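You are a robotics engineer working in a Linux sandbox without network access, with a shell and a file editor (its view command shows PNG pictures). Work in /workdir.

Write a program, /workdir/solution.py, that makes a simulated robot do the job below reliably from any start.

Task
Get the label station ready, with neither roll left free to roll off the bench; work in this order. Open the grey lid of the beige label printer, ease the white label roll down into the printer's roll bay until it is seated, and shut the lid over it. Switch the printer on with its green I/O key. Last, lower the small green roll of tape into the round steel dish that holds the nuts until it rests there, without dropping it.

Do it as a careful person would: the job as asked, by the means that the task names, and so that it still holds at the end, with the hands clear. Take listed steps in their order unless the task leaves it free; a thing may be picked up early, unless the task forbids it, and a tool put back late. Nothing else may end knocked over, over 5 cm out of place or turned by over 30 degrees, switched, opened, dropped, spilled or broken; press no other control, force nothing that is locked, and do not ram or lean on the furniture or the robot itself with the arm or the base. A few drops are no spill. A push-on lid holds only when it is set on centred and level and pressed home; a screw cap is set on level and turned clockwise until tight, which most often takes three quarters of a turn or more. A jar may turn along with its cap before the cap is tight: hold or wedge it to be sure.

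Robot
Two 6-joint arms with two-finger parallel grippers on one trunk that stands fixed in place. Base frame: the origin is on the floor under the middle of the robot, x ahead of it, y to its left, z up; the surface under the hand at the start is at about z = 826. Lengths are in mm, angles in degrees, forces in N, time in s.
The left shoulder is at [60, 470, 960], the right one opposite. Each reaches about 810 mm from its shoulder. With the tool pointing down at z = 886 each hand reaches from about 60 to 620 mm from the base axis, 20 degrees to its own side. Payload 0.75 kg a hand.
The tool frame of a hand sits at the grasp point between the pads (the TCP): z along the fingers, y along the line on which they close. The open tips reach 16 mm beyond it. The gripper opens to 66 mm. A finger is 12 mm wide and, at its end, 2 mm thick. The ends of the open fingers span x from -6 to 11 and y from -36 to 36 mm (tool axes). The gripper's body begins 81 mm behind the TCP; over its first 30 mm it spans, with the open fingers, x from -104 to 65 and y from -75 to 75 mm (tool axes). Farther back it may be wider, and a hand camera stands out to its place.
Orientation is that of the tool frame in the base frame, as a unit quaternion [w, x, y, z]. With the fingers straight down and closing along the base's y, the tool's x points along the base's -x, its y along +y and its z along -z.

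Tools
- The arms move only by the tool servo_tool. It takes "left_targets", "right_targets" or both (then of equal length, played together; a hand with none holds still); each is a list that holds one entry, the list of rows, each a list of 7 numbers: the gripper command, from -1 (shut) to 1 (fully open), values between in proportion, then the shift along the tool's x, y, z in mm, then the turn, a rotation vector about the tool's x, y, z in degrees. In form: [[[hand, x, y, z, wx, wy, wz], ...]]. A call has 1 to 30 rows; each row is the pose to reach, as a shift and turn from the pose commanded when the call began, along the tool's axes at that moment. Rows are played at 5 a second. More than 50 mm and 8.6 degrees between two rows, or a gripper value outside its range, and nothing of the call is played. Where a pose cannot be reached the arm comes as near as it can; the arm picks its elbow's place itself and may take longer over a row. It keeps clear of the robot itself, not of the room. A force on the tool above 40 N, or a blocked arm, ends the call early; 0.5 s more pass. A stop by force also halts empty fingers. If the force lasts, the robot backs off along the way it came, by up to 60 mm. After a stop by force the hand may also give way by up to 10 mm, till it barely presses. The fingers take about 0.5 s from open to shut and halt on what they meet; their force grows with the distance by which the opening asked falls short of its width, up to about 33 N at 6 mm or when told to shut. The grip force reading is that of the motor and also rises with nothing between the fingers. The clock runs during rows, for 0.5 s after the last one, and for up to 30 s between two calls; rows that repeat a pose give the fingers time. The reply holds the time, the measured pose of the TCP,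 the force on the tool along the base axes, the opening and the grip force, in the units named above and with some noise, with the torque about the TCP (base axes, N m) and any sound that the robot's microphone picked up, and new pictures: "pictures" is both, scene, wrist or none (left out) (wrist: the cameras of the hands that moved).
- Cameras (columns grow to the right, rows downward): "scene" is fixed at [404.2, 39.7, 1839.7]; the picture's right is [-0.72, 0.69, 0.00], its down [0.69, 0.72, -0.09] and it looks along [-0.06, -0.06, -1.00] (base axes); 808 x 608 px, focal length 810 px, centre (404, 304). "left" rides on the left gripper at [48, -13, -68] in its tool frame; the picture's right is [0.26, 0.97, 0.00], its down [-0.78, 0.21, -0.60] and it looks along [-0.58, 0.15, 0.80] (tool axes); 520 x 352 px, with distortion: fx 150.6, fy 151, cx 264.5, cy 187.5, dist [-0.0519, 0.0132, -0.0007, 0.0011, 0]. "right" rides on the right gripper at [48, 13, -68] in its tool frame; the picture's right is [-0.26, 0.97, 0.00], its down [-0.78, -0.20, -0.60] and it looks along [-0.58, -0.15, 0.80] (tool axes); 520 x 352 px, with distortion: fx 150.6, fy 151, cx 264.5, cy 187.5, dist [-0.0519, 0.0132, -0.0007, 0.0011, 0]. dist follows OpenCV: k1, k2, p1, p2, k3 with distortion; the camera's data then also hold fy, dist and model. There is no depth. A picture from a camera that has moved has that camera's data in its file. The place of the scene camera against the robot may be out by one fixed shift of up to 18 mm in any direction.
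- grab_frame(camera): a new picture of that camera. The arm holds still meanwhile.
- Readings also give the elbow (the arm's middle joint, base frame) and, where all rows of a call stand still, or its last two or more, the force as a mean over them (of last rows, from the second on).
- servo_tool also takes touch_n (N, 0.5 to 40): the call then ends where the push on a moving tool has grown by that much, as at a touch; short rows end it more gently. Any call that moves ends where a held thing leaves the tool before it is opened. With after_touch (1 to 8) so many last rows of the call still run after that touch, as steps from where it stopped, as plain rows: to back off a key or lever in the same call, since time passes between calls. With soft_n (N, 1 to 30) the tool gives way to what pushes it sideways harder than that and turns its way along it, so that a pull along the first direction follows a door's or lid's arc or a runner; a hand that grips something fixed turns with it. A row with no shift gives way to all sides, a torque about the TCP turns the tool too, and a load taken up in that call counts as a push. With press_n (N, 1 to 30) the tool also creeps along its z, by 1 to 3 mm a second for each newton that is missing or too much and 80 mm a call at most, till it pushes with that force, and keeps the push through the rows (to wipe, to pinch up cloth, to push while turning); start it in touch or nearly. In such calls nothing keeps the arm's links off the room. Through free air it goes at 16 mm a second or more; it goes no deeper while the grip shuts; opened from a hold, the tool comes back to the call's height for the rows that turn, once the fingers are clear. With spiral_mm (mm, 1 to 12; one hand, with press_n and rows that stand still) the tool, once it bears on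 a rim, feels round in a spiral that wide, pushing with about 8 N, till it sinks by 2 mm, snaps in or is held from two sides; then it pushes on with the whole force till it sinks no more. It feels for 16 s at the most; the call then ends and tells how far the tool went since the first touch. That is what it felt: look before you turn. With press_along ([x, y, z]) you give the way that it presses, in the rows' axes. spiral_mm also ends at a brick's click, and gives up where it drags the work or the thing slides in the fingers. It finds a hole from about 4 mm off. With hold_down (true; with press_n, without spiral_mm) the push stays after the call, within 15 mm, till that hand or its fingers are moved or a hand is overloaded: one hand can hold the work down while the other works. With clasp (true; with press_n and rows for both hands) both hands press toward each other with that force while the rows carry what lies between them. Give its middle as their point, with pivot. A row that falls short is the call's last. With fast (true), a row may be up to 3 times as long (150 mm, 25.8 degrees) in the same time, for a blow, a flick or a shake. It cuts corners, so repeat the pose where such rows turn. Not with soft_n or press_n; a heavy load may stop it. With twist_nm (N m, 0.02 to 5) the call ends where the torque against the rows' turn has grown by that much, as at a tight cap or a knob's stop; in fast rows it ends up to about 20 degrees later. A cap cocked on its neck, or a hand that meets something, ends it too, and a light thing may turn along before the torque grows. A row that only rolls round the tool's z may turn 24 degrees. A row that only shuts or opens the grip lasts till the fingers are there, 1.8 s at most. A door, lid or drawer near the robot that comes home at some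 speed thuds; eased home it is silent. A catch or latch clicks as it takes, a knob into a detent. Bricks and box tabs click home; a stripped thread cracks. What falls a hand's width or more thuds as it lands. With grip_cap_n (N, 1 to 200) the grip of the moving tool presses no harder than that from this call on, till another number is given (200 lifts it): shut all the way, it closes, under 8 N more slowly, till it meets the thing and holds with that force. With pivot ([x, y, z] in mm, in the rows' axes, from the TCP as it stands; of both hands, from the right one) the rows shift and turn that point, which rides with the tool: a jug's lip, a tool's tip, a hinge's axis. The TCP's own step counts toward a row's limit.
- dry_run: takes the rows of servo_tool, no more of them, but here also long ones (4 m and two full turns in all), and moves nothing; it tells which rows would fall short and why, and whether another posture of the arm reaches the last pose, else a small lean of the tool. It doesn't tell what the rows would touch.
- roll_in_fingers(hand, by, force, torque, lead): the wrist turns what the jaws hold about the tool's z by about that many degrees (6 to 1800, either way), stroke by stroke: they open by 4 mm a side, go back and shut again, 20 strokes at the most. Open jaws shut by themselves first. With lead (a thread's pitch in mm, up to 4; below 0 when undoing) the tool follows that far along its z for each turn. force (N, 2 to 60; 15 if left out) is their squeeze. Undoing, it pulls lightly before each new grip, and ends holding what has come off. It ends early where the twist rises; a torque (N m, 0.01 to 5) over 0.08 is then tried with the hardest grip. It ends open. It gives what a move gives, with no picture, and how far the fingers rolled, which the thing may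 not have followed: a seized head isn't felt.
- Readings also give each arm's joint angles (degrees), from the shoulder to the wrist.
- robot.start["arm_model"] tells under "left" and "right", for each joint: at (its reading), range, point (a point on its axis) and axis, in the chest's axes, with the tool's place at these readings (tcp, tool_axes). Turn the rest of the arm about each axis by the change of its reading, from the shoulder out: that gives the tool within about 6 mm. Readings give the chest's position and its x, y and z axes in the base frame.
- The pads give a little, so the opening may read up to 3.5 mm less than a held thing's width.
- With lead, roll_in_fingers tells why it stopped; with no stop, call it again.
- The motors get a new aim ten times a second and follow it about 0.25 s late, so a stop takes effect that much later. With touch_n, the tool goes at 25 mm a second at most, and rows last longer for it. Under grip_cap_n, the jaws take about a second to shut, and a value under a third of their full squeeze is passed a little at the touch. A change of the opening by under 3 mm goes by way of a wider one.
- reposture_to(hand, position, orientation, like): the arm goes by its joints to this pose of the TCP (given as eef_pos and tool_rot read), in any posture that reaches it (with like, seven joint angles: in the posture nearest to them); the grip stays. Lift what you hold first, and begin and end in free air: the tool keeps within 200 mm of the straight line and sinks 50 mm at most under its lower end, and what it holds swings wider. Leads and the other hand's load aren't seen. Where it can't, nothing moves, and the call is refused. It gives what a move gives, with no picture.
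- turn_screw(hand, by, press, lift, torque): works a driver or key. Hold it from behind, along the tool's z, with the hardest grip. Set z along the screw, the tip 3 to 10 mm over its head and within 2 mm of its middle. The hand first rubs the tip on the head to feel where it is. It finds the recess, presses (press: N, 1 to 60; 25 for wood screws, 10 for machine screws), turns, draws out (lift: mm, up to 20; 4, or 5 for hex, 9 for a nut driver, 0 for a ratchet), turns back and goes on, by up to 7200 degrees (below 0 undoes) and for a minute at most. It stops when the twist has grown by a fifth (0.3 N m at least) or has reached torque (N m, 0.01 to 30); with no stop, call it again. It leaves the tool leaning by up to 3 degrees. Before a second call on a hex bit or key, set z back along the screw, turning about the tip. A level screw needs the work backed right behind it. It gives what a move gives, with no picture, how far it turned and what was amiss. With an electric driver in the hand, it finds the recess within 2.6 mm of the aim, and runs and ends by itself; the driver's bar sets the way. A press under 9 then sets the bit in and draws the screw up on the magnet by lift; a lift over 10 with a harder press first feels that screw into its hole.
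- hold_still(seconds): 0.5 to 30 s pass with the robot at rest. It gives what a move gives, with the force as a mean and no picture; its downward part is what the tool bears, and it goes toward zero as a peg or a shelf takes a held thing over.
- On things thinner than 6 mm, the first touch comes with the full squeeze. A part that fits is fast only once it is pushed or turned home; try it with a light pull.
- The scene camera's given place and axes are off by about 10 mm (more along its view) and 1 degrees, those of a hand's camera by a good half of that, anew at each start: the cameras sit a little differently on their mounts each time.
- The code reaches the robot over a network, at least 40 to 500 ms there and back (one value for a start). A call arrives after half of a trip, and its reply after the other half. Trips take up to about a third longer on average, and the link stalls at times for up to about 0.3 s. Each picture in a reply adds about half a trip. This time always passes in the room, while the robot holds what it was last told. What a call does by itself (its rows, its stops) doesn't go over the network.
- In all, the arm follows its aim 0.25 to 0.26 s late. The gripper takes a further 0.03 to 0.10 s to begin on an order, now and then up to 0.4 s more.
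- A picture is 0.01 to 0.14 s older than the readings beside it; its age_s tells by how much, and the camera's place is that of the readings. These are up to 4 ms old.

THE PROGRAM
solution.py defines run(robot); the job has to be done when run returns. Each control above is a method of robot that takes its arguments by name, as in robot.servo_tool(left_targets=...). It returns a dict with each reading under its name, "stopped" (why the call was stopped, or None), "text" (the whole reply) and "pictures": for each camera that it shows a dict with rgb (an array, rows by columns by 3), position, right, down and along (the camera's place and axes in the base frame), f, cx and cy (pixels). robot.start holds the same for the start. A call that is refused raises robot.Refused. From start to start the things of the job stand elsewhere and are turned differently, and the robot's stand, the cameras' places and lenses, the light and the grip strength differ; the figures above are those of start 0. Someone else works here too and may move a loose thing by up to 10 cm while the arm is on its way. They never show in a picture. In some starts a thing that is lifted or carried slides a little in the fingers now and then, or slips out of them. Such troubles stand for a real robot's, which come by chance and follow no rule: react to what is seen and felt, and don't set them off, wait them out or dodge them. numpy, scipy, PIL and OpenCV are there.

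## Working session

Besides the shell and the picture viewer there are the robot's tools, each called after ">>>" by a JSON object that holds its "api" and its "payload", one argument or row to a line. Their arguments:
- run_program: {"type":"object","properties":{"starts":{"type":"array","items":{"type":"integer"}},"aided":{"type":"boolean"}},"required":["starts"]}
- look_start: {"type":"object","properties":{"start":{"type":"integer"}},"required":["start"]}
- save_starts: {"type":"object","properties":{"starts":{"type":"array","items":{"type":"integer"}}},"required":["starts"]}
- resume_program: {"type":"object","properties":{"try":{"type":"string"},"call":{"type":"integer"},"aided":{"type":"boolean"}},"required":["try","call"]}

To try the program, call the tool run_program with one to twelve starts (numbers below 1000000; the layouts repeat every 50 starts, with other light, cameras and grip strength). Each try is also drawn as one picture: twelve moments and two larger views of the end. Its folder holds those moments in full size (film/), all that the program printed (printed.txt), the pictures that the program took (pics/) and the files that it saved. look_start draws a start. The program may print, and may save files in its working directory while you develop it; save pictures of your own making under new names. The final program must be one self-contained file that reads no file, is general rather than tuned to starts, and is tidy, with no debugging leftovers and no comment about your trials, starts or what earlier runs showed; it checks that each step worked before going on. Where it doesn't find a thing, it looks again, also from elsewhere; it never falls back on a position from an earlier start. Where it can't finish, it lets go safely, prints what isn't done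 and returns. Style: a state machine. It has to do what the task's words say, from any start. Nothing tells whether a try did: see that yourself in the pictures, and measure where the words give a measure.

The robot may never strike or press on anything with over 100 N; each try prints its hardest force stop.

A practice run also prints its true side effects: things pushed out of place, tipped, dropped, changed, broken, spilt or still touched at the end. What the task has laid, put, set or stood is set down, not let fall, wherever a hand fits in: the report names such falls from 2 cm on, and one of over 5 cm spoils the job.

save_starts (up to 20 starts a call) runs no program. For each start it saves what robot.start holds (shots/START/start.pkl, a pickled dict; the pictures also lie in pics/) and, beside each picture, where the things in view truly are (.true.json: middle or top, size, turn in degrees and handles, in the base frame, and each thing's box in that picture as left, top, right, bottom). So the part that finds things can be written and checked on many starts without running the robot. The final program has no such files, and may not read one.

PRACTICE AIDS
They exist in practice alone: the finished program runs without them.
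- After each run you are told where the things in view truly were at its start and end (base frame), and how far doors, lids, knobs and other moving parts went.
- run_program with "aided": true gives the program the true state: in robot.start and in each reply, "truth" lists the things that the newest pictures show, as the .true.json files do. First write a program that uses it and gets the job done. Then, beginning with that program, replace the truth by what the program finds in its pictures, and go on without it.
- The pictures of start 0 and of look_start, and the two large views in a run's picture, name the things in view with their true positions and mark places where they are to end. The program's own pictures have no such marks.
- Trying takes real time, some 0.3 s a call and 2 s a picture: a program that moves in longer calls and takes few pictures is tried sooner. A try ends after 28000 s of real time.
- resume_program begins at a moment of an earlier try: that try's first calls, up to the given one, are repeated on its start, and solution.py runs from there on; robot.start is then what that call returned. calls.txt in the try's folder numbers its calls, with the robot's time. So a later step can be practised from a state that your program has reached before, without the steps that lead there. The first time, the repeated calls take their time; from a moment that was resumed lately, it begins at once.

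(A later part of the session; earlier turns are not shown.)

```bash
cd /workdir && cat src/40_arm.py src/50_world.py
```

```text
# ---------------------------------------------------------------- the arms

SHOULDER = vec(60, 470, 960)
UPPER_ARM, FOREARM, WRIST_TO_TCP, ELBOW_OFFSET = 305.9, 300.0, 199.7, 11.3
JOINT_LOW, JOINT_HIGH = vec(-175, -104, 2, -175, -105, -175), vec(175, 70, 178, 175, 126, 175)
OFFSET_SPREAD = vec(0.7, 0.4, 0.4, 2.5, 2.5, 2.5)
# A joint gives way to the arm's weight, and friction, which grows with that, keeps it short of its command.
GIVE = vec(0, 0.072, 0.032, 0.21, 0.11, 0)
SAG, FRICTION = vec(0, 0.12, 0.11, 0, 0, 0), vec(0.19, 0.52, 0.42, 0.16, 0.31, 0.21)
FRICTION_GAIN, PLAY_LIMIT = vec(0, 0.52, 0.2, 0.28, 0, 0), vec(0.15, 0.35, 0.35)
# With the elbow straighter than this, the joints' friction alone reads as a force near the arm's limit.
STRETCHED = 47.0
WIDE, SHUT = 66.0, 0.0
HOME = vec(250, 520, 1150)
NO_LOAD = np.zeros((0, 4))


class Trouble(Exception):
    """A step did not go as planned."""


def pointing(azimuth, dip, roll=0.0):
    """Axes of a tool that points this way, dipped below the level; at roll 0 its camera is underneath."""
    return rot_z(azimuth) @ rot_y(dip - 90) @ np.diag([-1.0, 1.0, -1.0]) @ rot_z(roll)


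def tool_at(point, axes, spot=vec(TIP_X, 0, TIP_Z)):
    """The tool pose that brings a spot of the tool (the finger tips, unless told) to this point."""
    return Pose(point - axes @ spot, axes)


def between(start, end, mm, degrees):
    """Evenly spaced poses after start, up to end."""
    step = start.step_to(end)
    count = int(np.ceil(max(np.linalg.norm(step[:3]) / mm, np.linalg.norm(step[3:]) / degrees, 1e-3)))
    return [start.nudged(step * (k + 1) / count) for k in range(count)]


class Arm:
    """One arm: its kinematics, its moves, and its camera. pose and joints are the true ones, that is
    the readings with the joints' zero offsets added; command is in the terms of the readings."""

    def __init__(self, robot, name):
        self.robot, self.name = robot, name
        self.side = 1 if name == "right" else -1
        self.shoulder = SHOULDER * vec(1, -self.side, 1)
        self.offsets, self.rising, self.extra_play = np.zeros(6), np.ones(6, bool), np.zeros((2, 6))
        self.clicks, self.heavy = 0, False
        self.read(robot.start)
        self.command, self.opening, self.load = self.read_pose, WIDE, NO_LOAD
        self.home = self.postures(Pose(HOME * vec(1, -self.side, 1), pointing(0, 90)))[0]
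        self.camera = self.given_camera = self.read_pose.inv() @ View(robot.start["pictures"][name]).pose

    def read(self, reply):
        self.reply = reply
        self.clicks += "click" in reply["text"]
        w, x, y, z = reply[self.name + "_tool_rot"]
        self.read_pose = Pose(reply[self.name + "_eef_pos"], Rotation.from_quat([x, y, z, w]).as_matrix())
        self.gap = reply[self.name + "_finger_gap"]
        angles = np.delete(reply[self.name + "_joint angles"], 2)
        self.readings = self.solve(self.read_pose, angles) if abs(angles[4]) > 10 else angles

    @property
    def joints(self):
        return self.readings + self.offsets

    @property
    def pose(self):
        return self.pose_at(self.readings)

    @property
    def holding(self):
        return len(self.load) > 0 and self.gap > 6

    @property
    def burden(self):
        return self.holding and self.heavy

    def pose_at(self, readings):
        return self.links(readings + self.offsets)[2]

    def links(self, joints):
        """The elbow, the wrist and the tool pose at these joint angles."""
        q = joints * vec(self.side, 1, 1, self.side, 1, self.side)
        forearm = rot_z(q[0]) @ rot_y(q[1] + q[2])
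        elbow = self.shoulder + rot_z(q[0]) @ rot_y(q[1] + ELBOW_OFFSET) @ UP * UPPER_ARM
        wrist = elbow + FOREARM * forearm[:, 2]
        axes = forearm @ rot_z(q[3]) @ rot_y(q[4]) @ rot_z(q[5])
        return elbow, wrist, Pose(wrist + WRIST_TO_TCP * axes[:, 2], axes)

    def postures(self, pose):
        """The two sets of joint angles for a pose, one for each way that the wrist can bend."""
        wrist = pose.p - WRIST_TO_TCP * pose.R[:, 2] - self.shoulder
        bend = np.arccos(np.clip((wrist @ wrist - UPPER_ARM ** 2 - FOREARM ** 2) / (2 * UPPER_ARM * FOREARM), -1, 1))
        lean = np.degrees(np.arctan2(np.hypot(*wrist[:2]), wrist[2])
                          - np.arctan2(FOREARM * np.sin(bend), UPPER_ARM + FOREARM * np.cos(bend)))
        bend = np.degrees(bend)
        hand = (rot_z(heading(wrist)) @ rot_y(lean + bend)).T @ pose.R
        q = vec(heading(wrist), lean - ELBOW_OFFSET, bend + ELBOW_OFFSET, heading(hand[:, 2]),
                np.degrees(np.arccos(np.clip(hand[2, 2], -1, 1))), 0)
        q[5] = heading((rot_z(q[3]) @ rot_y(q[4])).T @ hand[:, 0])
        q *= vec(self.side, 1, 1, self.side, 1, self.side)
        return q, wrap(q * vec(1, 1, 1, 1, -1, 1) + vec(0, 0, 0, 180, 0, 180))

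    def solve(self, pose, like):
        """The joint angles for a pose that lie nearest to these."""
        return like + min((wrap(q - like) for q in self.postures(pose)), key=lambda step: np.abs(step).sum())

    @staticmethod
    def leeway(joints):
        """Degrees to the nearest joint limit, or to a stretched elbow."""
        return min(np.min(joints - JOINT_LOW), np.min(JOINT_HIGH - joints), joints[2] - ELBOW_OFFSET - 15)

    def clearance(self, joints, gap, shapes, load=NO_LOAD):
        """The least distance from the forearm, the hand and the spheres of a load to these shapes."""
        elbow, wrist, pose = self.links(joints)
        spheres = np.vstack([hand_spheres(self.side, gap), load])
        centres = np.vstack([pose(spheres[:, :3]), np.linspace(wrist, elbow, 6)])
        radii = np.r_[spheres[:, 3], np.full(6, 48)]
        return min(np.min(shape.distance(centres) - radii) for shape in shapes)

    def margin(self, path, joints, shapes):
        """How far a path of (pose, gap), begun at these joints, stays from the joints' limits, from a
        straight wrist or elbow (in degrees) and from the shapes (mm), whichever is least."""
        least = np.inf
        for pose, gap in path:
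            joints = self.solve(pose, joints)
            least = min(least, 2 * self.leeway(joints), abs(joints[4]) - 8, 0.7 * (joints[2] - STRETCHED))
            if least < 0:
                break
            least = min(least, self.clearance(joints, gap, shapes))
        return least

    def rate(self, path, shapes):
        """The wider margin of the two ways to begin a path, and the joints for that beginning."""
        rated = [(self.margin(path, joints, shapes), joints) for joints in self.postures(path[0][0])]
        return max(rated, key=lambda r: min(r[0], 15) - 0.01 * np.abs(r[1] - self.joints).sum())

    def moved_to(self, joints, point):
        """These joint angles with the wrist's kept and the others changed so that the TCP is at this point."""
        joints = joints.copy()
        for _ in range(12):
            joints[:3] += 0.7 * (self.postures(Pose(point, self.links(joints)[2].R))[0] - joints)[:3]
        return joints

    def route(self, goal, shapes):
        """Joint angles to pass through on a clear way to the goal. A load is carried straight and low."""
        ends = [self.joints, goal]
        room = [self.clearance(q, self.gap, shapes, self.load) for q in ends]

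        def clear(a, b):
            for q in np.linspace(a, b, int(np.abs(b - a).max() / 3) + 2):
                needed = min([22] + [r - 4 + np.abs(q - end).max() / 2 for r, end in zip(room, ends)])
                if self.leeway(q) < 0 or self.clearance(q, self.gap, shapes, self.load) < needed:
                    return False
            return True

        places = np.array([self.links(q)[2].p for q in ends])
        count = int(np.abs(goal - self.joints).max() / 55) + 2
        level_routes = [[self.moved_to(q, vec(x, y, places[:, 2].max() + rise))
                         for q, (x, y, _) in zip(np.linspace(*ends, count), np.linspace(*places, count))]
                        for rise in (0, 25, 55, 100, 160)]
        routes = level_routes + [[]] if len(self.load) else [[]] + level_routes
        detours = np.random.default_rng(0).normal(size=(400, 2, 6)) * np.linspace(5, 30, 400)[:, None, None]
        routes += [list(ends + detour) for detour in detours]
        for route in routes:
            if all(clear(a, b) for a, b in zip([self.joints] + route, route + [goal])):
                return [q for q in route if min(np.abs(q - end).max() for end in ends) > 1] + [goal]
        raise Trouble(f"the {self.name} arm has no clear way")

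    def play(self, joints):
        """How far each joint will rest from its command."""
        def height(angles):
            elbow, wrist, tool = self.links(angles)
            return elbow[2] + 1.1 * wrist[2] + 0.55 * (1 + self.burden) * tool.p[2]

        sag = GIVE * (height(joints) - np.array([height(joints + step) for step in np.eye(6)]))
        friction = FRICTION + FRICTION_GAIN * np.abs(sag)
        return SAG + sag + np.where(self.rising, self.extra_play[1] - friction, self.extra_play[0] + friction)

    def aim(self, joints):
        """The joint angles to command so that the arm truly gets to these."""
        return joints - self.offsets - self.play(joints)

    def follow(self, *targets, pace=25.0, free=True, **options):
        """Moves straight through the targets: poses, or pairs of a pose and an opening of the fingers.

        pace is the length of a row. free says that nothing touches the hand, so that the joints' play
        can be learnt from where it ends. Returns why it stopped early, or None."""
        last, joints, turning_point, rows = self.pose, self.joints, self.joints, []
        for target in targets:
            goal, opening = target if isinstance(target, tuple) else (target, self.opening)
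            poses = between(last, goal, pace, min(pace / 2, 6))
            for pose, gap in zip(poses, np.linspace(self.opening, opening, len(poses) + 1)[1:]):
                before, joints = joints, self.solve(pose, joints)
                if self.leeway(joints) < 0:
                    raise Trouble(f"the {self.name} arm cannot reach there")
                back = np.where(self.rising, turning_point - joints, joints - turning_point)
                self.rising = self.rising ^ (back > 0.08)
                turning_point = np.where((back > 0.08) | (back < 0), joints, turning_point)
                if not rows and pace < 10:
                    rows.append((self.links(self.aim(before))[2], self.opening))
                rows.append((self.links(self.aim(joints))[2], gap))
            last, self.opening = goal, opening
        started = self.joints
        stopped = self.play_rows(rows, options)
        if free and not stopped:
            self.learn_play(started)
        return stopped

    def play_rows(self, rows, options):
        steps = []
        for pose, gap in rows:
            steps += [(p, gap) for p in between(steps[-1][0] if steps else self.command, pose, 48, 8.3)]
        for first in range(0, len(steps), 30):
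            chunk, origin = steps[first:first + 30], self.command.inv()
            table = [[gap / WIDE * 2 - 1, *origin(pose.p), *rotvec(origin.R @ pose.R)] for pose, gap in chunk]
            targets = {self.name + "_targets": [np.round(table, 4).tolist()]}
            self.read(self.robot.servo_tool(**targets, **options))
            if self.reply["stopped"]:
                self.command = self.read_pose
                return self.reply["stopped"]
            self.command = chunk[-1][0]
        return None

    def learn_play(self, started):
        surprise = self.readings - self.solve(self.command, self.readings) - self.play(self.joints)
        for joint in np.flatnonzero(np.abs(self.joints - started)[:3] > 0.15):
            extra = self.extra_play[int(self.rising[joint])]
            extra[joint] = np.clip(extra[joint] + 0.5 * surprise[joint], -PLAY_LIMIT[joint], PLAY_LIMIT[joint])

    def go(self, *targets, **options):
        """As follow, where an early stop is a trouble."""
        stopped = self.follow(*targets, **options)
        if stopped:
            raise Trouble(f"the {self.name} arm stopped: {stopped}")

    def work(self, path, pace):
        """Follows a path of (pose, gap) in touch with a thing, and goes on where that slides off a finger."""
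        for _ in range(4):
            stopped = self.follow(*path, pace=pace, free=False)
            if not stopped:
                return
            if "left the tool" not in stopped:
                break
            misses = [np.linalg.norm(self.pose.step_to(pose)) + abs(gap - self.gap) for pose, gap in path]
            path = path[int(np.argmin(misses)):]
        raise Trouble(f"the {self.name} arm stopped: {stopped}")

    def settle(self, pose, within=1.5):
        """Goes to a pose and corrects until it is there."""
        for _ in range(3):
            miss = self.pose.step_to(pose)
            if np.linalg.norm(miss[:3]) < within and np.linalg.norm(miss[3:]) < 1:
                return
            self.go(pose, pace=np.clip(np.linalg.norm(miss[:3]) / 2, 6, 20))

    def grip(self, opening, wait=2, **options):
        """Moves the fingers alone."""
        self.opening = opening
        return self.play_rows([(self.command, opening)] * wait, options)

    def swing(self, joints):
        """Goes to these joint angles by turning the joints."""
        self.rising = joints > self.joints
        aim = self.aim(joints)
        pose = self.links(aim)[2]
        x, y, z, w = Rotation.from_matrix(pose.R).as_quat().tolist()
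        try:
            self.read(self.robot.reposture_to(hand=self.name, position=pose.p.tolist(), orientation=[w, x, y, z],
                                              like=np.insert(aim, 2, 0).tolist()))
        except self.robot.Refused as refusal:
            if np.abs(joints - self.joints).max() < 30:
                raise Trouble(f"the {self.name} arm refused: {refusal}") from refusal
            self.swing((self.joints + joints) / 2)
            return self.swing(joints)
        self.command = self.read_pose if self.reply["stopped"] else pose
        if self.reply["stopped"]:
            raise Trouble(f"the {self.name} arm stopped: {self.reply['stopped']}")

    def travel(self, goal, shapes):
        """Goes round the shapes to these joint angles; gently where it bears a load or reaches far out."""
        for end in self.route(goal, shapes):
            way = np.linspace(self.joints, end, int(np.abs(end - self.joints).max() / 3) + 2)[1:]
            for gentle, part in groupby(way, lambda q: abs(q[4]) > 15 and (self.holding or q[2] < STRETCHED + 28)):
                part = list(part)
                if gentle and self.joints[4] * np.sign(part[0][4]) > 10:
                    self.go(*(self.links(q)[2] for q in part), pace=20)
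                else:
                    self.swing(part[-1])

    def park(self, shapes):
        if np.abs(self.joints - self.home).max() > 8:
            self.travel(self.home, shapes)

    def calibrate(self, pictures):
        """Finds from the fingers in these pictures where the hand's camera truly sits."""
        fingers = find_fingers(pictures, self.given_camera, self.gap)
        if not fingers:
            raise Trouble(f"the {self.name} hand's camera does not make out its fingers")
        self.camera = fingers.inv() @ self.given_camera

    def picture(self):
        return self.robot.grab_frame(camera=self.name)["pictures"][self.name]

    def view(self, picture, readings):
        """A picture of the hand's camera, placed by the joints' readings, with the fingers masked."""
        pose = self.pose_at(readings)
        view = View(picture, pose @ self.camera)
        for hull in finger_hulls(self.gap):
            view.hide(pose(hull), 3)
        return view

    def look(self):
        return self.view(self.picture(), self.readings)


def calibrate_arms(arms, sightings, printer):
    """Finds the joints' zero offsets from sightings of the printer in different postures.

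    A sighting holds the arm, its readings, the printer's pose in the tool frame, and the fit's firmness.
    Returns the printer's pose."""
    spread = np.r_[np.tile(OFFSET_SPREAD, len(arms)), 100, 100, 1, 30]
    noise = np.diag([1, 1, 1, 0.1, 0.1, 0.1])
    weights = [np.linalg.cholesky(np.linalg.inv(np.linalg.inv(s[3] + 1e-3 * np.eye(6)) + noise)).T for s in sightings]

    def placed(x):
        return printer.nudged(np.r_[x[-4:-1], 0, 0, x[-1]])

    def misfits(x):
        offsets = dict(zip(arms, x[:-4].reshape(-1, 6)))
        return [placed(x).step_to(arm.links(readings + offsets[arm])[2] @ seen) for arm, readings, seen, _ in sightings]

    solution = least_squares(lambda x: np.concatenate([w @ m for w, m in zip(weights, misfits(x))] + [x / spread]),
                             np.zeros(len(spread)), loss="soft_l1", f_scale=2).x
    for arm, offsets in zip(arms, solution[:-4].reshape(-1, 6)):
        arm.offsets = offsets
    return placed(solution)


# ---------------------------------------------------------------- what stands on the bench

BENCH_EDGE = -115.0
BENCH = Block((-3000, 3000), (-3000, 3000), (0, BENCH_Z))


class World:
    """The things as last seen; None for one that has not been found or does not lie on the bench."""

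    def __init__(self):
        self.printer = self.roll = self.tape = self.dish = None
        self.lid_angle = 0.0

    def shapes(self, *without):
        """What the arms have to keep clear of."""
        if self.printer is None:
            return [Block((-3000, 3000), (-3000, 3000), (0, BENCH_Z + 200))]
        at = self.printer
        groups = {
            "bench": [BENCH],
            "printer": [Block((-20, 180), (-65, 65), (-77, 0), pose=at),
                        Block((-56, 0), (-45, 45), (-77, -23), pose=at)],
            "lid": [Block(*zip(b.low, b.high), pose=at @ b.pose) for b in lid_blocks(self.lid_angle)],
            "behind": [Block((222, 900), (-900, 900), (-77, 110), pose=at)],
            "left corner": [Block((205, 900), (165, 900), (-77, 700), pose=at)],
            "right end": [Block((-130, 900), (-900, -428), (-77, 0), pose=at)],
            "dish": [Drum(self.dish.shifted(-UP * DISH_HEIGHT), DISH_RADIUS, DISH_HEIGHT)] if self.dish else [],
            "dish rim": [Drum(self.dish.shifted(-8 * UP), DISH_RADIUS, 8, DISH_RADIUS - 4)] if self.dish else [],
            "roll": [Drum(self.roll @ LYING, ROLL_RADIUS, ROLL_HALF)] if self.roll else [],
            "tape": [Drum(self.tape, TAPE_RADIUS, TAPE_HALF)] if self.tape else []}
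        return [shape for name, group in groups.items() if name not in without for shape in group]
```

```bash
cd /workdir && cat src/60_paths.py src/65_plans.py src/70_eyes.py
```

```text
# ---------------------------------------------------------------- paths of the hands


def camera_on(arm, target, axes, distance):
    """The tool pose with these axes whose camera has a target at this distance, just over the fingers."""
    return tool_at(target - distance * axes @ unit(vec(-0.15, 0, 1)), axes, arm.camera.p)


def vantage_points(arm, target, shapes):
    """Joint angles from which the hand's camera sees a target, each as unlike the ones before as can be."""
    sides = product((10, 45, 80), (35, 55, 75), (-90, -30, 30, 90), (170, 210))
    poses = [camera_on(arm, target, pointing(arm.side * azimuth, dip, twist), distance)
             for azimuth, dip, twist, distance in sides]
    choice = [q for pose in poses for q in arm.postures(pose)
              if arm.margin([(pose, WIDE)], q, [BENCH]) > 12 and arm.clearance(q, WIDE, shapes) > 45]
    taken, unlike = [], [-np.abs(q - arm.joints).sum() for q in choice]
    while choice:
        taken.append(choice.pop(int(np.argmax(unlike))))
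        yield taken[-1]
        unlike = [min(np.abs(q - other).clip(0, 100).sum() for other in taken) for q in choice]


TAB_POINTS = vec(24, 0, 32) + lattice((8, 30, 3), 1)
TAB_SLACK, STAND_OFF = 11.0, 1.3


def round_tab(printer, angle, style, off=0.0):
    """The left hand with a finger loosely on either side of the lid's tab, and its opening.

    style tells by how much the hand swings out in the middle of the arc, and swings in and dips at its top;
    off (0 to 1 and more) draws it away from the tab."""
    lid, share, (bulge, veer, dip) = printer @ lid_pose(angle), max(angle, 0) / LID_STOP, style
    z = printer.R @ pointing(-50 - bulge * np.sin(np.pi * share) + veer * share, 18 + dip * share)[:, 2]
    y = unit(np.cross(z, lid.R[:, 0]))
    pose = tool_at(lid([24, 6, 32]), np.column_stack([np.cross(y, z), y, z]))
    x, across, depth = (pose.inv()(lid(TAB_POINTS)) - vec(TIP_X, 0, TIP_Z)).T * vec(1, 1, -1)[:, None]
    across = across[(depth > 0) & (x < 7 + 0.21 * depth)]
    shift = y * (across.min() + across.max()) / 2 - 25 * off * (z + lid.R[:, 0])
    return pose.shifted(shift), min(np.ptp(across) + TAB_SLACK + 0.2 * angle * min(off, 1), WIDE)


def lid_arc(printer, start, end, style, pitch=3):
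    return [round_tab(printer, angle, style) for angle in np.linspace(start, end, int(abs(end - start) / pitch) + 2)]


CORE_DEPTH, PAD_HEIGHT = 18.0, 7.2


def lower_tip_at(arm, point, axes, gap):
    return tool_at(point, axes, vec(TIP_X - 1, arm.side * gap / 2, TIP_Z)), gap


def into_core(arm, roll, dip):
    """From a stand-off to where the lower finger is in a lying roll's core and the upper one over it."""
    axes = roll.R @ pointing(0, dip, -90 * arm.side)
    slope = np.radians(dip) - TOE_IN
    ahead, drop = CORE_DEPTH * np.cos(slope), CORE_DEPTH * np.sin(slope)
    mouth = max(drop - 7, 0)
    stops = [(-55, 70), (-40, 46), (-20, 4 + 2 * mouth), (0, mouth), (ahead, mouth - drop - 0.5)]
    return [lower_tip_at(arm, roll([along - ROLL_HALF, 0, up]), axes, WIDE) for along, up in stops]


def closing_on_wall(arm, roll, dip, pull=1.0):
    """The fingers close on the roll's wall, and follow it as it tilts over its far edge into line with them.
    With a pull of 1 they draw it back meanwhile, so that it leans on nothing beyond it."""
    axes = roll.R @ pointing(0, dip, -90 * arm.side)
    edge, path = vec(ROLL_HALF, 0, -ROLL_RADIUS), []
    for tilt in np.linspace(0, dip, 5):
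        slope = np.radians(dip - tilt) - TOE_IN
        tip = vec(CORE_DEPTH * np.cos(slope) - ROLL_HALF, 0, min(PAD_HEIGHT - CORE_DEPTH * np.sin(slope), 10))
        gap = (ROLL_RADIUS - tip[2]) / np.cos(np.radians(dip - tilt))
        drawn = edge - vec(pull * 2 * ROLL_RADIUS * np.sin(np.radians(tilt)), 0, 0)
        path.append(lower_tip_at(arm, roll(drawn + rot_y(tilt) @ (tip - edge)), axes, gap - (1 if tilt else -2)))
    return path


def shoving(roll, axes, azimuth, distance):
    """From a stand-off, the shut fingers come down beside the roll, push it this way, and go up again."""
    stops = [(-22, 110), (-22, 70), (-22, 20), (-22, -18),
             (distance - 7, -18), (distance - 22, -18), (distance - 22, 70)]
    return [(tool_at(roll.p + (along - ROLL_HALF) * level(azimuth) + up * UP, axes), SHUT) for along, up in stops]


PINCH_GAP = 29.0
BAY_TILT, RIM_ROOM = 13.0, 1.0


def pinched_roll(arm):
    """Where a pinched roll should be in the tool frame: x along its axis, z towards the fingers."""
    tip = vec(TIP_X - 1, arm.side * PINCH_GAP / 2, TIP_Z)
    axes = pointing(0, 0, -90 * arm.side).T
    return Pose(tip + axes @ vec(ROLL_HALF - CORE_DEPTH, 0, -8.7), axes)


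def laying_down(arm, held, roll, dip):
    """The way to lay a held roll in this pose, to let go of it and to draw back."""
    closing = closing_on_wall(arm, roll.shifted(-UP), dip, pull=0)
    path = [(closing[-1][0].shifted(30 * UP), PINCH_GAP)] + closing[::-1] + into_core(arm, roll, dip)[::-1]
    return [(pose @ pinched_roll(arm) @ held.inv(), gap) for pose, gap in path]


def on_rim(arm, pose, gap):
    """A pose in the printer's frame, moved up or down till its lower finger is just over the bay's side wall."""
    depth = np.arange(0, 70, 0.5)
    back = pose(np.vstack([np.column_stack([x, arm.side * (gap / 2 + 3.2 + 0.38 * depth), TIP_Z - depth])
                           for x in (7.8 + 0.23 * depth, -1.5 - 0.35 * depth)]))
    return pose.shifted(UP * (RIM_ROOM - back[np.abs(back[:, 1] + 56 * arm.side) < 9, 2].min()))


def into_bay(arm, held):
    """In the printer's frame, the hand that holds the roll as deep in the bay as it can: crosswise, with
    its far end tilted down."""
    roll = Pose([BAY_X - 7, 3 * arm.side, 0], rot_z(90 * arm.side) @ rot_y(BAY_TILT))
    return on_rim(arm, roll @ held.inv(), PINCH_GAP)


def letting_down(arm, start):
    """In the printer's frame: the fingers open, and the lower one dips over the wall and draws out of the
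    core, so that the roll slides down it."""
    tip = start(vec(TIP_X - 1, arm.side * PINCH_GAP / 2, TIP_Z))
    dipped = pointing(90 * arm.side, 30, -90 * arm.side)
    stages = [(start.R, 0, PINCH_GAP), (start.R, 0, PINCH_GAP + 5)]
    stages += [(turn(share * rotvec(dipped @ start.R.T)) @ start.R, 3 * share, PINCH_GAP + 5 + 22 * share)
               for share in (0.25, 0.5, 0.75, 1)]
    stages += [(pointing(90 * arm.side, dip, -90 * arm.side), drawn, WIDE)
               for dip, drawn in ((38, 5), (46, 8), (54, 12), (60, 16), (60, 20), (58, 27))]
    poses = [lower_tip_at(arm, vec(tip[0], tip[1] - drawn * arm.side, 0), axes, gap) for axes, drawn, gap in stages]
    return [(on_rim(arm, pose, gap), gap) for pose, gap in poses]


def onto_point(point, axes):
    """Shut fingers over a point, close over it, and on it with their lowest corner."""
    corner = vec(TIP_X, 0, TIP_Z) - 3 * np.r_[unit(axes[2, :2]), 0]
    return [(tool_at(point + height * UP, axes, corner), SHUT) for height in (40, 8, 0)]


TAPE_GAP, TAPE_WIDE = 16.5, 34.0
OVER_DISH = 48.0


def onto_tape(tape, axes, hand):
    """From a stand-off, one finger goes into the tape's hole and one beside it, and they close on its wall.
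    hand is 1 where the tape's middle is to lie towards the tool's +y, else -1."""
    outward, ahead = -hand * axes[:, 1], axes[:, 2] * vec(1, 1, 0)
    stops = [(21, 85, TAPE_WIDE), (21, 50, TAPE_WIDE), (21, TAPE_HALF + 12, TAPE_WIDE),
             (21, -3, TAPE_WIDE), (22.3, -3, TAPE_GAP + 3)]
    return [(tool_at(tape.p + radius * outward + height * UP + 6 * ahead, axes), gap) for radius, height, gap in stops]


# ---------------------------------------------------------------- choosing how to do a step


def choose(plans, shapes, enough=12):
    """Takes the plan (cost, arm, path, details) with the best margin for its cost.
    Returns the joint angles to begin it with, and its details."""
    best = None
    for cost, arm, path, details in sorted(plans, key=lambda plan: plan[0]):
        if best and enough - cost <= best[0]:
            break
        margin, joints = arm.rate(path, shapes)
        if margin > 2 and (not best or min(margin, enough) - cost > best[0]):
            best = min(margin, enough) - cost, joints, details
    if not best:
        raise Trouble("the hand cannot get there")
    return best[1:]


def plan_lid(world, arm, end):
    printer, start, plans = world.printer, world.lid_angle, []
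    for style in product(range(-20, 35, 4), (0, 10, 20), (10, 20)):
        off_start, off_end = (round_tab(printer, angle, style, STAND_OFF) for angle in (start, end))
        cost = np.abs(style - vec(12, 0, 10)).sum() / 6
        plans.append((cost, arm, [off_start, *lid_arc(printer, start, end, style, 8), off_end], style))
    return choose(plans, world.shapes("lid", "printer"))


def ways_in(roll, steepest):
    """The ways to pinch a roll: its pose with x leading into the core, and the hand's dip against that."""
    if tilt_of(roll) > 15:
        spins = range(0, 360, 20) if upright(roll) else (0, -20, 20)
        return [(high_end_first(roll) @ Pose(R=turn([spin, 0, 0])), 0) for spin in spins]
    return [(way, dip) for way in (roll, roll @ END_FOR_END) for dip in range(20, steepest + 1, 5)]


def pinching(arm, way, dip):
    return into_core(arm, way, dip) + closing_on_wall(arm, way, dip)[::2]


def suits(world, arm, roll):
    """Whether this arm can pinch a roll in this pose with ease."""
    return any(arm.rate(pinching(arm, *way), world.shapes("roll"))[0] > 13 for way in ways_in(roll, 30))


def steepness(dip):
    """What it costs to go into the core at this dip: the steeper, the less room the finger has there."""
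    return max(dip - 20, 0) ** 2 / 80


def plan_pinch(world, arms, roll):
    """A pinch on the roll; by the left hand if that can be, since that one loads the printer."""
    plans = [(steepness(dip) + 6 * (arm.side > 0), arm, pinching(arm, way, dip), (arm, way, dip))
             for arm in arms for way, dip in ways_in(roll, 45)]
    return choose(plans, world.shapes("roll"))


def plan_shove(world, arms):
    """A push that brings the lying roll to where a hand can get at its core."""
    roll, plans = world.roll, []
    for quarter, distance in product(range(4), (25, 50, 75)):
        azimuth = heading(roll.R[:, 0]) + 90 * quarter
        goal = roll.shifted(distance * level(azimuth))
        outline = np.linspace(*Drum(goal @ LYING, ROLL_RADIUS, ROLL_HALF).corners().reshape(2, -1, 3), 5)
        room = min(shape.distance(outline).min() for shape in world.shapes("roll", "bench"))
        if room < 8 or world.printer.inv()(goal.p)[0] < BENCH_EDGE + 45:
            continue
        aims = [pointing(azimuth, dip, twist) for dip in (55, 70) for twist in range(0, 360, 45)]
        aims += [pointing(twist, 90) for twist in range(0, 360, 20) if quarter % 2]
        with suppress(Trouble):
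            cost = steepness(plan_pinch(world, arms, goal)[1][2]) + distance / 25
            plans += [(cost, arm, shoving(roll, axes, azimuth, distance), (arm, axes, azimuth, distance))
                      for arm, axes in product(arms, aims)]
    return choose(plans, world.shapes("roll"))


def plan_handover(world, arm, held, taker):
    """A way to lay the held roll down close by, in a pose that suits the other arm."""
    now = arm.pose @ held
    spots = lattice((140, 140, 0), 35) + vec(*now.p[:2], BENCH_Z + ROLL_RADIUS)
    inside = world.printer.inv()(spots)[:, 0] - BENCH_EDGE
    room = np.min([shape.distance(spots) for shape in world.shapes("roll", "bench")], 0)
    costs = np.linalg.norm(spots - now.p, axis=1) + 2 * np.maximum(100 - inside, 0) + 2 * np.maximum(90 - room, 0)
    free = (inside > 60) & (room > 68)
    choice = [(cost + 1.5 * abs(yaw - heading(now.R[:, 0])), yaw, *spot)
              for yaw in range(-60, 165, 15) for cost, spot in zip(costs[free], spots[free])]
    for _, yaw, *spot in sorted(choice):
        roll = Pose(spot, rot_z(yaw))
        for dip in (20, 30) if suits(world, taker, roll) else ():
            margin, joints = arm.rate(laying_down(arm, held, roll, dip), world.shapes("roll"))
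            if margin > 10:
                return joints, (roll, dip)
    raise Trouble("there is no room to lay the label roll down")


def plan_bay(world, arm, held):
    """The joint angles with which the held roll hangs over the bay."""
    deepest = into_bay(arm, held)
    path = [(deepest.shifted(75 * UP), PINCH_GAP)] + letting_down(arm, deepest)
    plan = 0, arm, [(world.printer @ pose, gap) for pose, gap in path], None
    return choose([plan], world.shapes("printer", "lid", "roll"))[0]


def plan_press(world, arm, point):
    plans = []
    for azimuth, dip, twist in product(range(-80, 1, 20), (55, 65, 75, 85), (-90, 0, 90)):
        axes = pointing(azimuth, dip, twist)
        plans.append((abs(dip - 75) / 10 + abs(twist) / 90, arm, onto_point(point, axes), axes))
    return choose(plans, world.shapes("printer", "roll"))


def plan_dish(world, arm, held):
    """The way to set the held tape level on the nuts."""
    plans = []
    for yaw in range(-180, 180, 15):
        pose = Pose(world.dish(RESTING_TAPE), rot_z(yaw)) @ held.inv()
        turning = np.linalg.norm(rotvec(pose.R @ arm.pose.R.T))
        plans.append((turning / 15, arm, [(pose.shifted(rise * UP), TAPE_WIDE) for rise in (OVER_DISH, 0)], yaw))
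    return choose(plans, world.shapes("dish", "tape"))


def plan_tape(world, arms):
    """A grip on the tape with which the hand also gets down into the dish."""
    plans, resting = [], Pose(world.dish(RESTING_TAPE))
    for arm, dip, hand in product(arms, range(85, 45, -5), (-1, 1)):
        grips = [pointing(arm.side * azimuth, dip) for azimuth in range(-30, 121, 15)]
        at_dish = max(arm.rate(onto_tape(resting, axes, hand)[2:], world.shapes("dish", "tape"))[0] for axes in grips)
        cost = (85 - dip) / 8 + max(12 - at_dish, 0) + 3 * (arm.side < 0)
        for axes in grips if at_dish > 3 else ():
            askew = abs(heading(axes[:, 2]) - 40 * arm.side)
            plans.append((cost + askew / 30, arm, onto_tape(world.tape, axes, hand), (arm, axes, hand)))
    return choose(plans, world.shapes("tape"))


# ---------------------------------------------------------------- looking about

LOOKOUTS = (vec(300, 60, 1120), vec(280, 260, 1100))
SIDES = 5


class Eyes:
    """Takes pictures, and finds the things in them."""

    def __init__(self, robot, arms, world):
        self.robot, self.arms, self.world = robot, arms, world
        self.scene_correction, self.passed_over = Pose(), 0

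    def scene(self):
        view = View(self.robot.grab_frame(camera="scene")["pictures"]["scene"])
        view.pose = self.scene_correction @ view.pose
        return view

    def views(self, first):
        """A view of the scene camera, a new one, and then the hands' views from over the bench."""
        yield first
        yield self.scene()
        for arm in self.arms:
            for place in LOOKOUTS:
                lookout = Pose(place * vec(1, -arm.side, 1), pointing(25 * arm.side, 70))
                arm.travel(arm.solve(lookout, arm.home), self.world.shapes())
                view = arm.look()
                arm.park(self.world.shapes())
                yield view

    def find(self, name, finder, first):
        for view in self.views(first):
            pose = finder(view)
            if pose:
                return pose
        raise Trouble(f"the {name} is not to be seen")

    def look_round(self, arm, first):
        """Pictures of the printer from several sides, each with the joints' readings."""
        world, shots = self.world, []
        arm.grip(WIDE, wait=1)
        for joints in islice(vantage_points(arm, world.printer([10, 0, 0]), world.shapes()), first, first + SIDES):
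            arm.travel(joints, world.shapes())
            shots.append((arm.picture(), arm.readings))
        arm.park(world.shapes())
        return shots

    def match(self, shots):
        """Finds the joints' offsets and the printer's pose with which each hand's pictures agree."""
        world = self.world
        guess = printer = levelled(world.printer, PANEL_Z)
        for arm in self.arms:
            arm.calibrate([picture for picture, _ in shots[arm]])
        for span, pitch, share in ((48, 4, 0.72), (15, 3, 0.66), (3, 3, 0.66)):
            sightings = []
            for arm in self.arms:
                for picture, readings in shots[arm]:
                    target = seen_from(arm.view(picture, readings), printer_edges, world.lid_angle)
                    fit = search_fit([target], printer, (span,) * 3, near(printer, max(span, 10), 4), pitch)
                    if fit.good(60, share) and (span > 3 or not differ(fit.pose, printer, 6)):
                        sightings.append((arm, readings, arm.pose_at(readings).inv() @ fit.pose, fit.firmness))
            printer = calibrate_arms(self.arms, sightings, guess)
        if min(sum(arm is sighting[0] for sighting in sightings) for arm in self.arms) < 3:
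            raise Trouble("the hands' cameras do not agree on the printer")
        world.printer = printer

    def calibrate(self):
        """Each hand looks at the printer; that tells where it, the hands and the cameras truly are.
        A further try looks from other sides."""
        world, first = self.world, self.passed_over
        self.passed_over += 2
        self.match({arm: self.look_round(arm, first) for arm in self.arms})
        view = self.scene()
        seen = find_printer(view, world.lid_angle) or best_of(
            [fit_standing(view, world.printer, 48, printer_edges, world.lid_angle, rise=36)], 40, 0.55)
        if not seen:
            raise Trouble("the scene camera does not make out the printer")
        self.scene_correction = world.printer @ seen.inv() @ self.scene_correction


def printer_from_above(view, known, lid_angle):
    """The printer's pose in the scene camera's view; the known one unless it has been moved."""
    in_place = best_of([fit_standing(view, known, 6, printer_edges, lid_angle, rise=1)], 40, 0.7)
    seen = along_sight(view, in_place or find_printer(view, lid_angle) or known, known.p[2])
    return seen if differ(seen, known, 3, 1) else known


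def printer_near(view, known, lid_angle):
    """The printer's pose as a hand's view has it: the known one if too little of it is in sight to tell,
    and None if it is not there."""
    fit = search_fit([seen_from(view, printer_edges, lid_angle)], known, (10, 10, 10), near(known, 2, 0.4), pitch=2)
    if fit.good(30, 0.5):
        return fit.pose
    return known if fit.tried < 80 else None


def lid_as_known(view, printer, known):
    """Whether the scene camera's view, which is coarse, roughly agrees with the lid's known angle."""
    angles = np.arange(12, LID_STOP, 2) if lid_raised(view, printer) else np.arange(0, 72, 2)
    scores = lid_scores(view, printer, angles)
    return np.abs(angles[scores > scores.max() - 0.1] - known).min() <= 8


def lid_shares(views, printer, angles):
    """What share of the lid's outline fits the hand's views at each of these angles."""
    fits = [fit_edges([seen_from(view, lid_outline, angle) for view in views],
                      printer, near(printer, 2, 0.3), (5, 3, 2), 3) for angle in angles]
    return uniform_filter1d([fit.fitting / max(fit.tried, 30) for fit in fits], 3)


def lid_near(view, printer, expected):
    """The lid's angle in a hand's view, and whether it clearly shows about where it was expected."""
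    angles = np.arange(max(expected - 20, 0), min(expected + 20, LID_STOP) + 1)
    shares = lid_shares([view], printer, angles)
    best = np.argmax(shares - 0.01 * np.abs(angles - expected))
    return angles[best], shares[best] > 0.52 and abs(angles[best] - expected) < 7


def roll_near(view, known):
    """The label roll near its known pose, with x the way that it was; None if it is not there."""
    if known.p[2] > BENCH_Z + ROLL_HALF + 10:
        fit = fit_edges([seen_from(view, roll_edges, ANY)], known, near(known, 1.5, 1))
        return fit.pose if fit.good(20, 0.3) else None
    roll = best_of([fit_standing(view, known, 6, roll_edges, swivel=3)], 25, 0.8)
    yaws = heading(known.R[:, 0]) + vec(0, 45, 90, 135)
    roll = on_bench(roll or best_of(fit_roll(view, known.p, yaws, 24), 25, 0.55))
    if roll and upright(roll) and upright(known):
        return Pose(roll.p, known.R)
    return roll @ END_FOR_END if roll and roll.R[:, 0] @ known.R[:, 0] < 0 else roll


def tape_near(view, known):
    tape = best_of([fit_standing(view, known, 24, tape_edges, pitch=2, tries=6)], 25, 0.55)
    return tape and Pose(vec(*tape.p[:2], (tape.p[2] + BENCH_Z + TAPE_HALF) / 2))


def dish_near(view, known):
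    dish = best_of([fit_standing(view, known, 16, dish_edges, rise=6, pitch=2, tries=6)], 16, 0.58)
    return dish and Pose(vec(*dish.p[:2], (dish.p[2] + known.p[2]) / 2))


def held_near(arm, view, held, model, *args):
    """Where a held thing now is in the tool frame."""
    known = arm.pose @ held
    guesses = [known] + [arm.pose @ Pose(R=rot_y(swing)) @ held for swing in (-20, 20)]
    target = seen_from(view, model, *args)
    fits = [search_fit([target], guess, (9, 9, 9), near(guess, 6, 8), tries=3) for guess in guesses]
    pose = best_of(fits[:1], 25, 0.8) or best_of(fits, 20, 0.5)
    return arm.pose.inv() @ pose if pose else held
```

```bash
cd /workdir && cat src/80_job.py src/90_run.py
```

```text
# ---------------------------------------------------------------- the job

LID_OPEN, LID_ENOUGH, LID_PRESSED = 94.0, 85.0, -3.0
VISITS, REVIEWS, REPEATS, SETBACKS = 12, 50, 5, 3
STEPS = ("open the lid", "seat the label roll", "shut the lid", "switch the printer on", "lay the tape in the dish")


class Job:
    """The state machine. Each state is a method that returns the next one; after each step, review
    looks at the bench and finds from what it sees which step is due."""

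    def __init__(self, robot):
        self.robot, self.world = robot, World()
        self.left, self.right = self.arms = [Arm(robot, name) for name in ("left", "right")]
        self.eyes = Eyes(robot, self.arms, self.world)
        self.done = 0
        self.calibrated = self.lid_checked = self.loaded = self.powered = False
        # While a thing is carried: by which arm, its pose in the tool frame, the way to put it back
        # where it came from, and the state that sets it down.
        self.carrier = self.held = self.way_back = self.onward = None
        self.setbacks, self.missed = 0, set()

    def run(self):
        state, visits, troubles = self.find_station, Counter(), Counter()
        while state:
            visits[state] += 1
            worn_out = visits[state] > (REVIEWS if state in (self.review, self.recover) else VISITS)
            if worn_out or max(troubles.values(), default=0) > REPEATS:
                state = self.give_up
            try:
                state = state()
            except (Trouble, self.robot.Refused) as trouble:
                print(f"{state.__name__}: {trouble}")
                troubles[state, str(trouble)] += 1
                state = self.recover

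    # ------------------------------------------------ looking

    def overview(self):
        """Parks the arms and notes where the scene camera has the loose things."""
        world = self.world
        for arm in self.arms:
            arm.park(world.shapes())
        view = self.eyes.scene()
        if world.printer:
            world.printer = printer_from_above(view, world.printer, world.lid_angle)
        else:
            seen = self.eyes.find("printer", lambda v: find_printer(v, world.lid_angle), view)
            world.printer = levelled(seen, PANEL_Z)
        world.dish, world.tape = find_dish(view) or world.dish, find_tape(view)
        world.roll = None if self.loaded else find_roll(view, world.printer)
        return view

    def confirm(self, name, seen, known):
        """The pose in which a hand has seen a thing. The first time that it does not show where it was,
        any load is put back and it is looked for again; from then on the scene camera's word stands."""
        if not seen and name not in self.missed:
            self.missed.add(name)
            self.setbacks = SETBACKS
            raise Trouble(f"the {name} is not where it was")
        return seen or known

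    def printer_in(self, view):
        world = self.world
        return self.confirm("printer", printer_near(view, world.printer, world.lid_angle), world.printer)

    def find_station(self):
        self.overview()
        self.eyes.calibrate()
        self.calibrated = True
        return self.review

    def review(self):
        world, find, view = self.world, self.eyes.find, self.overview()
        if not (self.lid_checked or lid_as_known(view, world.printer, world.lid_angle)):
            return self.check_lid
        self.lid_checked = False
        if not self.loaded:
            self.done = int(world.lid_angle >= LID_ENOUGH)
            if not self.done:
                return self.open_lid
            if bay_filled(view, world.printer):
                world.roll = None
                return self.check_bay
            world.roll = world.roll or find("label roll", lambda v: find_roll(v, world.printer), view)
            return self.fetch_roll
        self.done = 2
        if world.lid_angle > LID_SHUT:
            return self.shut_lid
        self.done = 3
        if not (self.powered or display_lit(view, world.printer)):
            return self.switch_on
        self.done = 4
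        world.dish = find("dish", find_dish, view)
        if not tape_in_dish(view, world.dish):
            world.tape = world.tape or find("tape", find_tape, view)
            return self.fetch_tape
        print("The label station is ready.")
        return None

    # ------------------------------------------------ the lid

    def check_lid(self):
        """Looks at the lid from close by, keeping clear of wherever it may stand. One that has fallen
        does not count as latched."""
        world, arm, views = self.world, self.left, []
        shapes = world.shapes() + [Drum(world.printer @ Pose(HINGE, turn([90, 0, 0])), LID_REACH, 65)]
        arm.park(world.shapes())
        arm.grip(WIDE, wait=1)
        for joints in islice(vantage_points(arm, world.printer([30, 0, 70]), shapes), 3):
            arm.travel(joints, shapes)
            views.append(arm.look())
        angles = np.arange(0, LID_STOP, 1.5)
        seen = angles[lid_shares(views, world.printer, angles).argmax()]
        if abs(seen - world.lid_angle) > 6:
            world.lid_angle = max(seen, LID_SHUT + 1)
        self.lid_checked = True
        return self.review

    def swing_lid(self, end):
        world, arm = self.world, self.left
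        joints, style = plan_lid(world, arm, end)
        arm.grip(round_tab(world.printer, world.lid_angle, style, STAND_OFF)[1], wait=1)
        arm.travel(joints, world.shapes())
        view = arm.look()
        printer = self.printer_in(view)
        start, _ = lid_near(view, printer, world.lid_angle)
        arm.go(round_tab(printer, start, style, STAND_OFF), round_tab(printer, start, style), pace=8)
        arm.settle(round_tab(printer, start, style)[0])
        clicks = arm.clicks
        arm.work(lid_arc(printer, start, end, style)[1:], pace=12)
        arm.work([round_tab(printer, max(end, 0), style, off) for off in (0, STAND_OFF)], pace=12)
        latched = end < 0 and arm.clicks > clicks
        world.lid_angle, sure = (0, True) if latched else lid_near(arm.look(), printer, max(end - 2, 0))
        return self.review if sure else self.check_lid

    def open_lid(self):
        return self.swing_lid(LID_OPEN)

    def shut_lid(self):
        return self.swing_lid(LID_PRESSED)

    # ------------------------------------------------ carrying

    def close_in(self, arm, known, see, way):
        """Brings the hand up to a thing along the first three stops of its way in, with a look at each.
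        Returns where the thing was last seen, and whether the hand has got there."""
        for stage in range(3):
            arm.go(way(known)[stage], pace=12)
            seen = see(arm.look(), known)
            if not seen or differ(seen, known, 8, 10):
                print("A thing is not where it was; looking again.")
                arm.go(way(known)[0], pace=12, free=False)
                return seen, False
            known = seen
        arm.settle(way(known)[2][0])
        return known, True

    def lift(self, arm, gaps, way_back):
        """Shuts the fingers and lifts the thing a little. gaps is the range that tells of a proper hold."""
        arm.grip(SHUT)
        if not gaps[0] < arm.gap < gaps[1]:
            arm.opening = arm.gap
            arm.work(way_back, pace=6)
            raise Trouble("the fingers did not take hold")
        raised = arm.pose.shifted(25 * UP)
        self.carrier, self.way_back, self.setbacks = arm, (arm.solve(raised, arm.joints), way_back), 0
        arm.load, arm.heavy = np.array([[*self.held.p, 45]]), self.onward != self.set_tape
        arm.go(raised, pace=8, free=False)

    def see_load(self, model, *args):
        """Checks that the load is still held, and sees how; returns the view with the load masked."""
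        arm = self.carrier
        if not arm.holding:
            raise Trouble("the load has slipped out of the fingers")
        view = arm.look()
        self.held = held_near(arm, view, self.held, model, *args)
        return view

    def let_go(self, path, pace):
        arm = self.carrier
        arm.opening = arm.gap - 4
        arm.load = NO_LOAD
        arm.work(path, pace)

    # ------------------------------------------------ the label roll

    def fetch_roll(self):
        world = self.world
        try:
            joints, (arm, roll, dip) = plan_pinch(world, self.arms, world.roll)
        except Trouble:
            return self.shove_roll
        (self.right if arm is self.left else self.left).park(world.shapes())
        arm.grip(WIDE, wait=1)
        arm.travel(joints, world.shapes())
        roll, there = self.close_in(arm, roll, roll_near, lambda pose: into_core(arm, pose, dip))
        world.roll = roll
        if not there:
            return self.fetch_roll if roll else self.review
        entry = into_core(arm, roll, dip)
        arm.go(*entry[3:], pace=5, free=False)
        closing = closing_on_wall(arm, roll, dip)
        arm.work(closing, pace=5)
        self.held, self.onward = pinched_roll(arm), self.seat_roll if arm is self.left else self.lay_roll
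        self.lift(arm, (PINCH_GAP - 6, PINCH_GAP + 5), (entry + closing)[::-1])
        world.roll = None
        self.see_load(roll_edges, ANY)
        return self.onward

    def shove_roll(self):
        """Pushes the roll a little way along the bench, out of a spot where no hand can pinch it."""
        world = self.world
        for arm in self.arms:
            arm.park(world.shapes())
        joints, (arm, *push) = plan_shove(world, self.arms)
        arm.grip(SHUT, wait=1)
        arm.travel(joints, world.shapes())
        roll, there = self.close_in(arm, world.roll, roll_near, lambda pose: shoving(pose, *push))
        if there:
            arm.work(shoving(roll, *push)[3:], pace=4)
        return self.review

    def lay_roll(self):
        """Lays the held roll on the bench, turned so that the left hand can take it."""
        world, arm = self.world, self.carrier
        joints, (roll, dip) = plan_handover(world, arm, self.held, self.left)
        arm.travel(joints, world.shapes())
        self.see_load(roll_edges, ANY)
        path = laying_down(arm, self.held, roll, dip)
        arm.go(path[0][0], path[1][0], pace=6, free=False)
        world.roll = roll
        self.let_go(path[1:], pace=5)
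        return self.review

    def seat_roll(self):
        world, arm = self.world, self.left
        arm.travel(plan_bay(world, arm, self.held), world.shapes())
        view = self.see_load(roll_edges, ANY)
        view.hide(Drum(arm.pose @ self.held @ LYING, ROLL_RADIUS, ROLL_HALF).corners(), 3)
        printer = self.printer_in(view)
        deepest = into_bay(arm, self.held)
        over = printer @ deepest.shifted(50 * UP)
        arm.go(over, pace=10)
        arm.settle(over)
        arm.go(printer @ deepest, pace=5, free=False)
        if differ(arm.pose, printer @ deepest, 9):
            raise Trouble("the label roll does not go down into the bay")
        path = [(printer @ pose, gap) for pose, gap in letting_down(arm, deepest)[1:]]
        self.let_go(path + [(path[-1][0].shifted(printer.R @ vec(0, 20, 40)), WIDE)], pace=4)
        return self.check_bay

    def check_bay(self):
        world, arm, views = self.world, self.left, []
        for joints in islice(vantage_points(arm, world.printer([BAY_X, 0, 0]), world.shapes()), 4):
            arm.travel(joints, world.shapes())
            view = arm.look()
            view.pose = world.printer @ self.printer_in(view).inv() @ view.pose
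            views.append(view)
            roll = find_roll_in_bay(views, world.printer) if len(views) > 1 else None
            if roll:
                self.loaded = roll.p[2] < SEATED.p[2] + 4.5 and tilt_of(roll) < 7.5 and abs(roll.R[0, 0]) < 0.3
                if self.loaded:
                    break
                print("The label roll is not seated.")
                world.roll = world.printer @ roll
                return self.fetch_roll if tilt_of(roll) > 25 else self.press_roll
        return self.review

    def press_roll(self):
        """Presses down the high end of a roll that has stuck on its way into the bay."""
        world, arm = self.world, self.left
        top = high_end_first(world.roll)([10 - ROLL_HALF, 0, ROLL_RADIUS])
        depth = np.clip(top[2] - world.printer(SEATED.p)[2] - ROLL_RADIUS + 3, 3, 20)
        joints, axes = plan_press(world, arm, top)
        arm.grip(SHUT, wait=1)
        arm.travel(joints, world.shapes())
        over, close, touching = (pose for pose, _ in onto_point(top, axes))
        arm.go(close, touching.shifted(-depth * UP), close, over, pace=5, free=False)
        return self.check_bay

    # ------------------------------------------------ the power key

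    def switch_on(self):
        world, arm = self.world, self.left
        joints, axes = plan_press(world, arm, world.printer(POWER_KEY))
        arm.grip(SHUT, wait=1)
        arm.travel(joints, world.shapes())
        view = arm.look()
        printer = self.printer_in(view)
        self.powered = display_lit(view, printer)
        if self.powered:
            return self.review
        over, close, touching = (pose for pose, _ in onto_point(printer(POWER_KEY), axes))
        arm.go(close, pace=8)
        arm.settle(close, within=1)
        clicks = arm.clicks
        for depth in (2, 4, 7, 10):
            if arm.clicks == clicks:
                arm.go(touching.shifted(-depth * UP), pace=4, free=False)
        arm.go(close, over, pace=8, free=False)
        self.powered = display_lit(arm.look(), printer)
        return self.review

    # ------------------------------------------------ the tape

    def fetch_tape(self):
        world = self.world
        joints, (arm, axes, hand) = plan_tape(world, self.arms)
        arm.grip(TAPE_WIDE, wait=1)
        arm.travel(joints, world.shapes())
        tape, there = self.close_in(arm, world.tape, tape_near, lambda pose: onto_tape(pose, axes, hand))
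        world.tape = tape
        if not there:
            return self.fetch_tape if tape else self.review
        path = onto_tape(tape, axes, hand)
        arm.work(path[3:], pace=5)
        self.held, self.onward = arm.pose.inv() @ tape, self.set_tape
        self.lift(arm, (TAPE_GAP - 7, TAPE_GAP + 3), path[::-1])
        world.tape = None
        self.see_load(tape_edges)
        return self.onward

    def set_tape(self):
        world, arm = self.world, self.carrier
        joints, yaw = plan_dish(world, arm, self.held)
        arm.travel(joints, world.shapes())
        view = self.see_load(tape_edges)
        view.hide(Drum(arm.pose @ self.held, TAPE_RADIUS, TAPE_HALF).corners(), 3)
        world.dish = self.confirm("dish", dish_near(view, world.dish), world.dish)
        resting = Pose(world.dish(RESTING_TAPE), rot_z(yaw)) @ self.held.inv()
        arm.go(resting.shifted(10 * UP), pace=10)
        arm.settle(resting.shifted(10 * UP))
        arm.go(resting.shifted(-2 * UP), pace=4, free=False)
        clear = resting.shifted(1.5 * np.sign(self.held.p[1]) * resting.R[:, 1])
        self.let_go([(clear.shifted(rise * UP), TAPE_GAP + 10) for rise in (0, 20, 60)], pace=5)
        return self.review

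    # ------------------------------------------------ when something goes wrong

    def draw_back(self, arm):
        """Takes an empty hand back the way that it points, and up, if it is close to anything."""
        arm.load = NO_LOAD
        for step in (-40 * arm.pose.R[:, 2] + 10 * UP, 40 * UP):
            if arm.clearance(arm.joints, arm.gap, self.world.shapes()) < 20:
                with suppress(Trouble, self.robot.Refused):
                    arm.follow(arm.pose.shifted(step), pace=8, free=False)

    def recover(self):
        for arm in self.arms:
            arm.read(self.robot.hold_still(seconds=0.5))
            if arm.holding:
                if arm.clearance(arm.joints, arm.gap, self.world.shapes(), arm.load) < 10:
                    arm.follow(arm.pose.shifted(40 * UP), pace=8, free=False)
                self.setbacks += 1
                return self.onward if self.setbacks < SETBACKS else self.put_back
            self.draw_back(arm)
        return self.review if self.calibrated else self.find_station

    def put_back(self):
        """Sets the load down where it was taken from."""
        arm, (joints, path) = self.carrier, self.way_back
        arm.travel(joints, self.world.shapes())
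        arm.follow(path[0][0], pace=6, free=False)
        self.let_go(path, pace=5)
        return self.review

    def give_up(self):
        for arm in self.arms:
            with suppress(Trouble, self.robot.Refused):
                if arm.holding:
                    self.put_back()
                self.draw_back(arm)
                arm.park(self.world.shapes())
        print("Not done: " + "; ".join(STEPS[self.done:]) + ".")


def run(robot):
    Job(robot).run()
```

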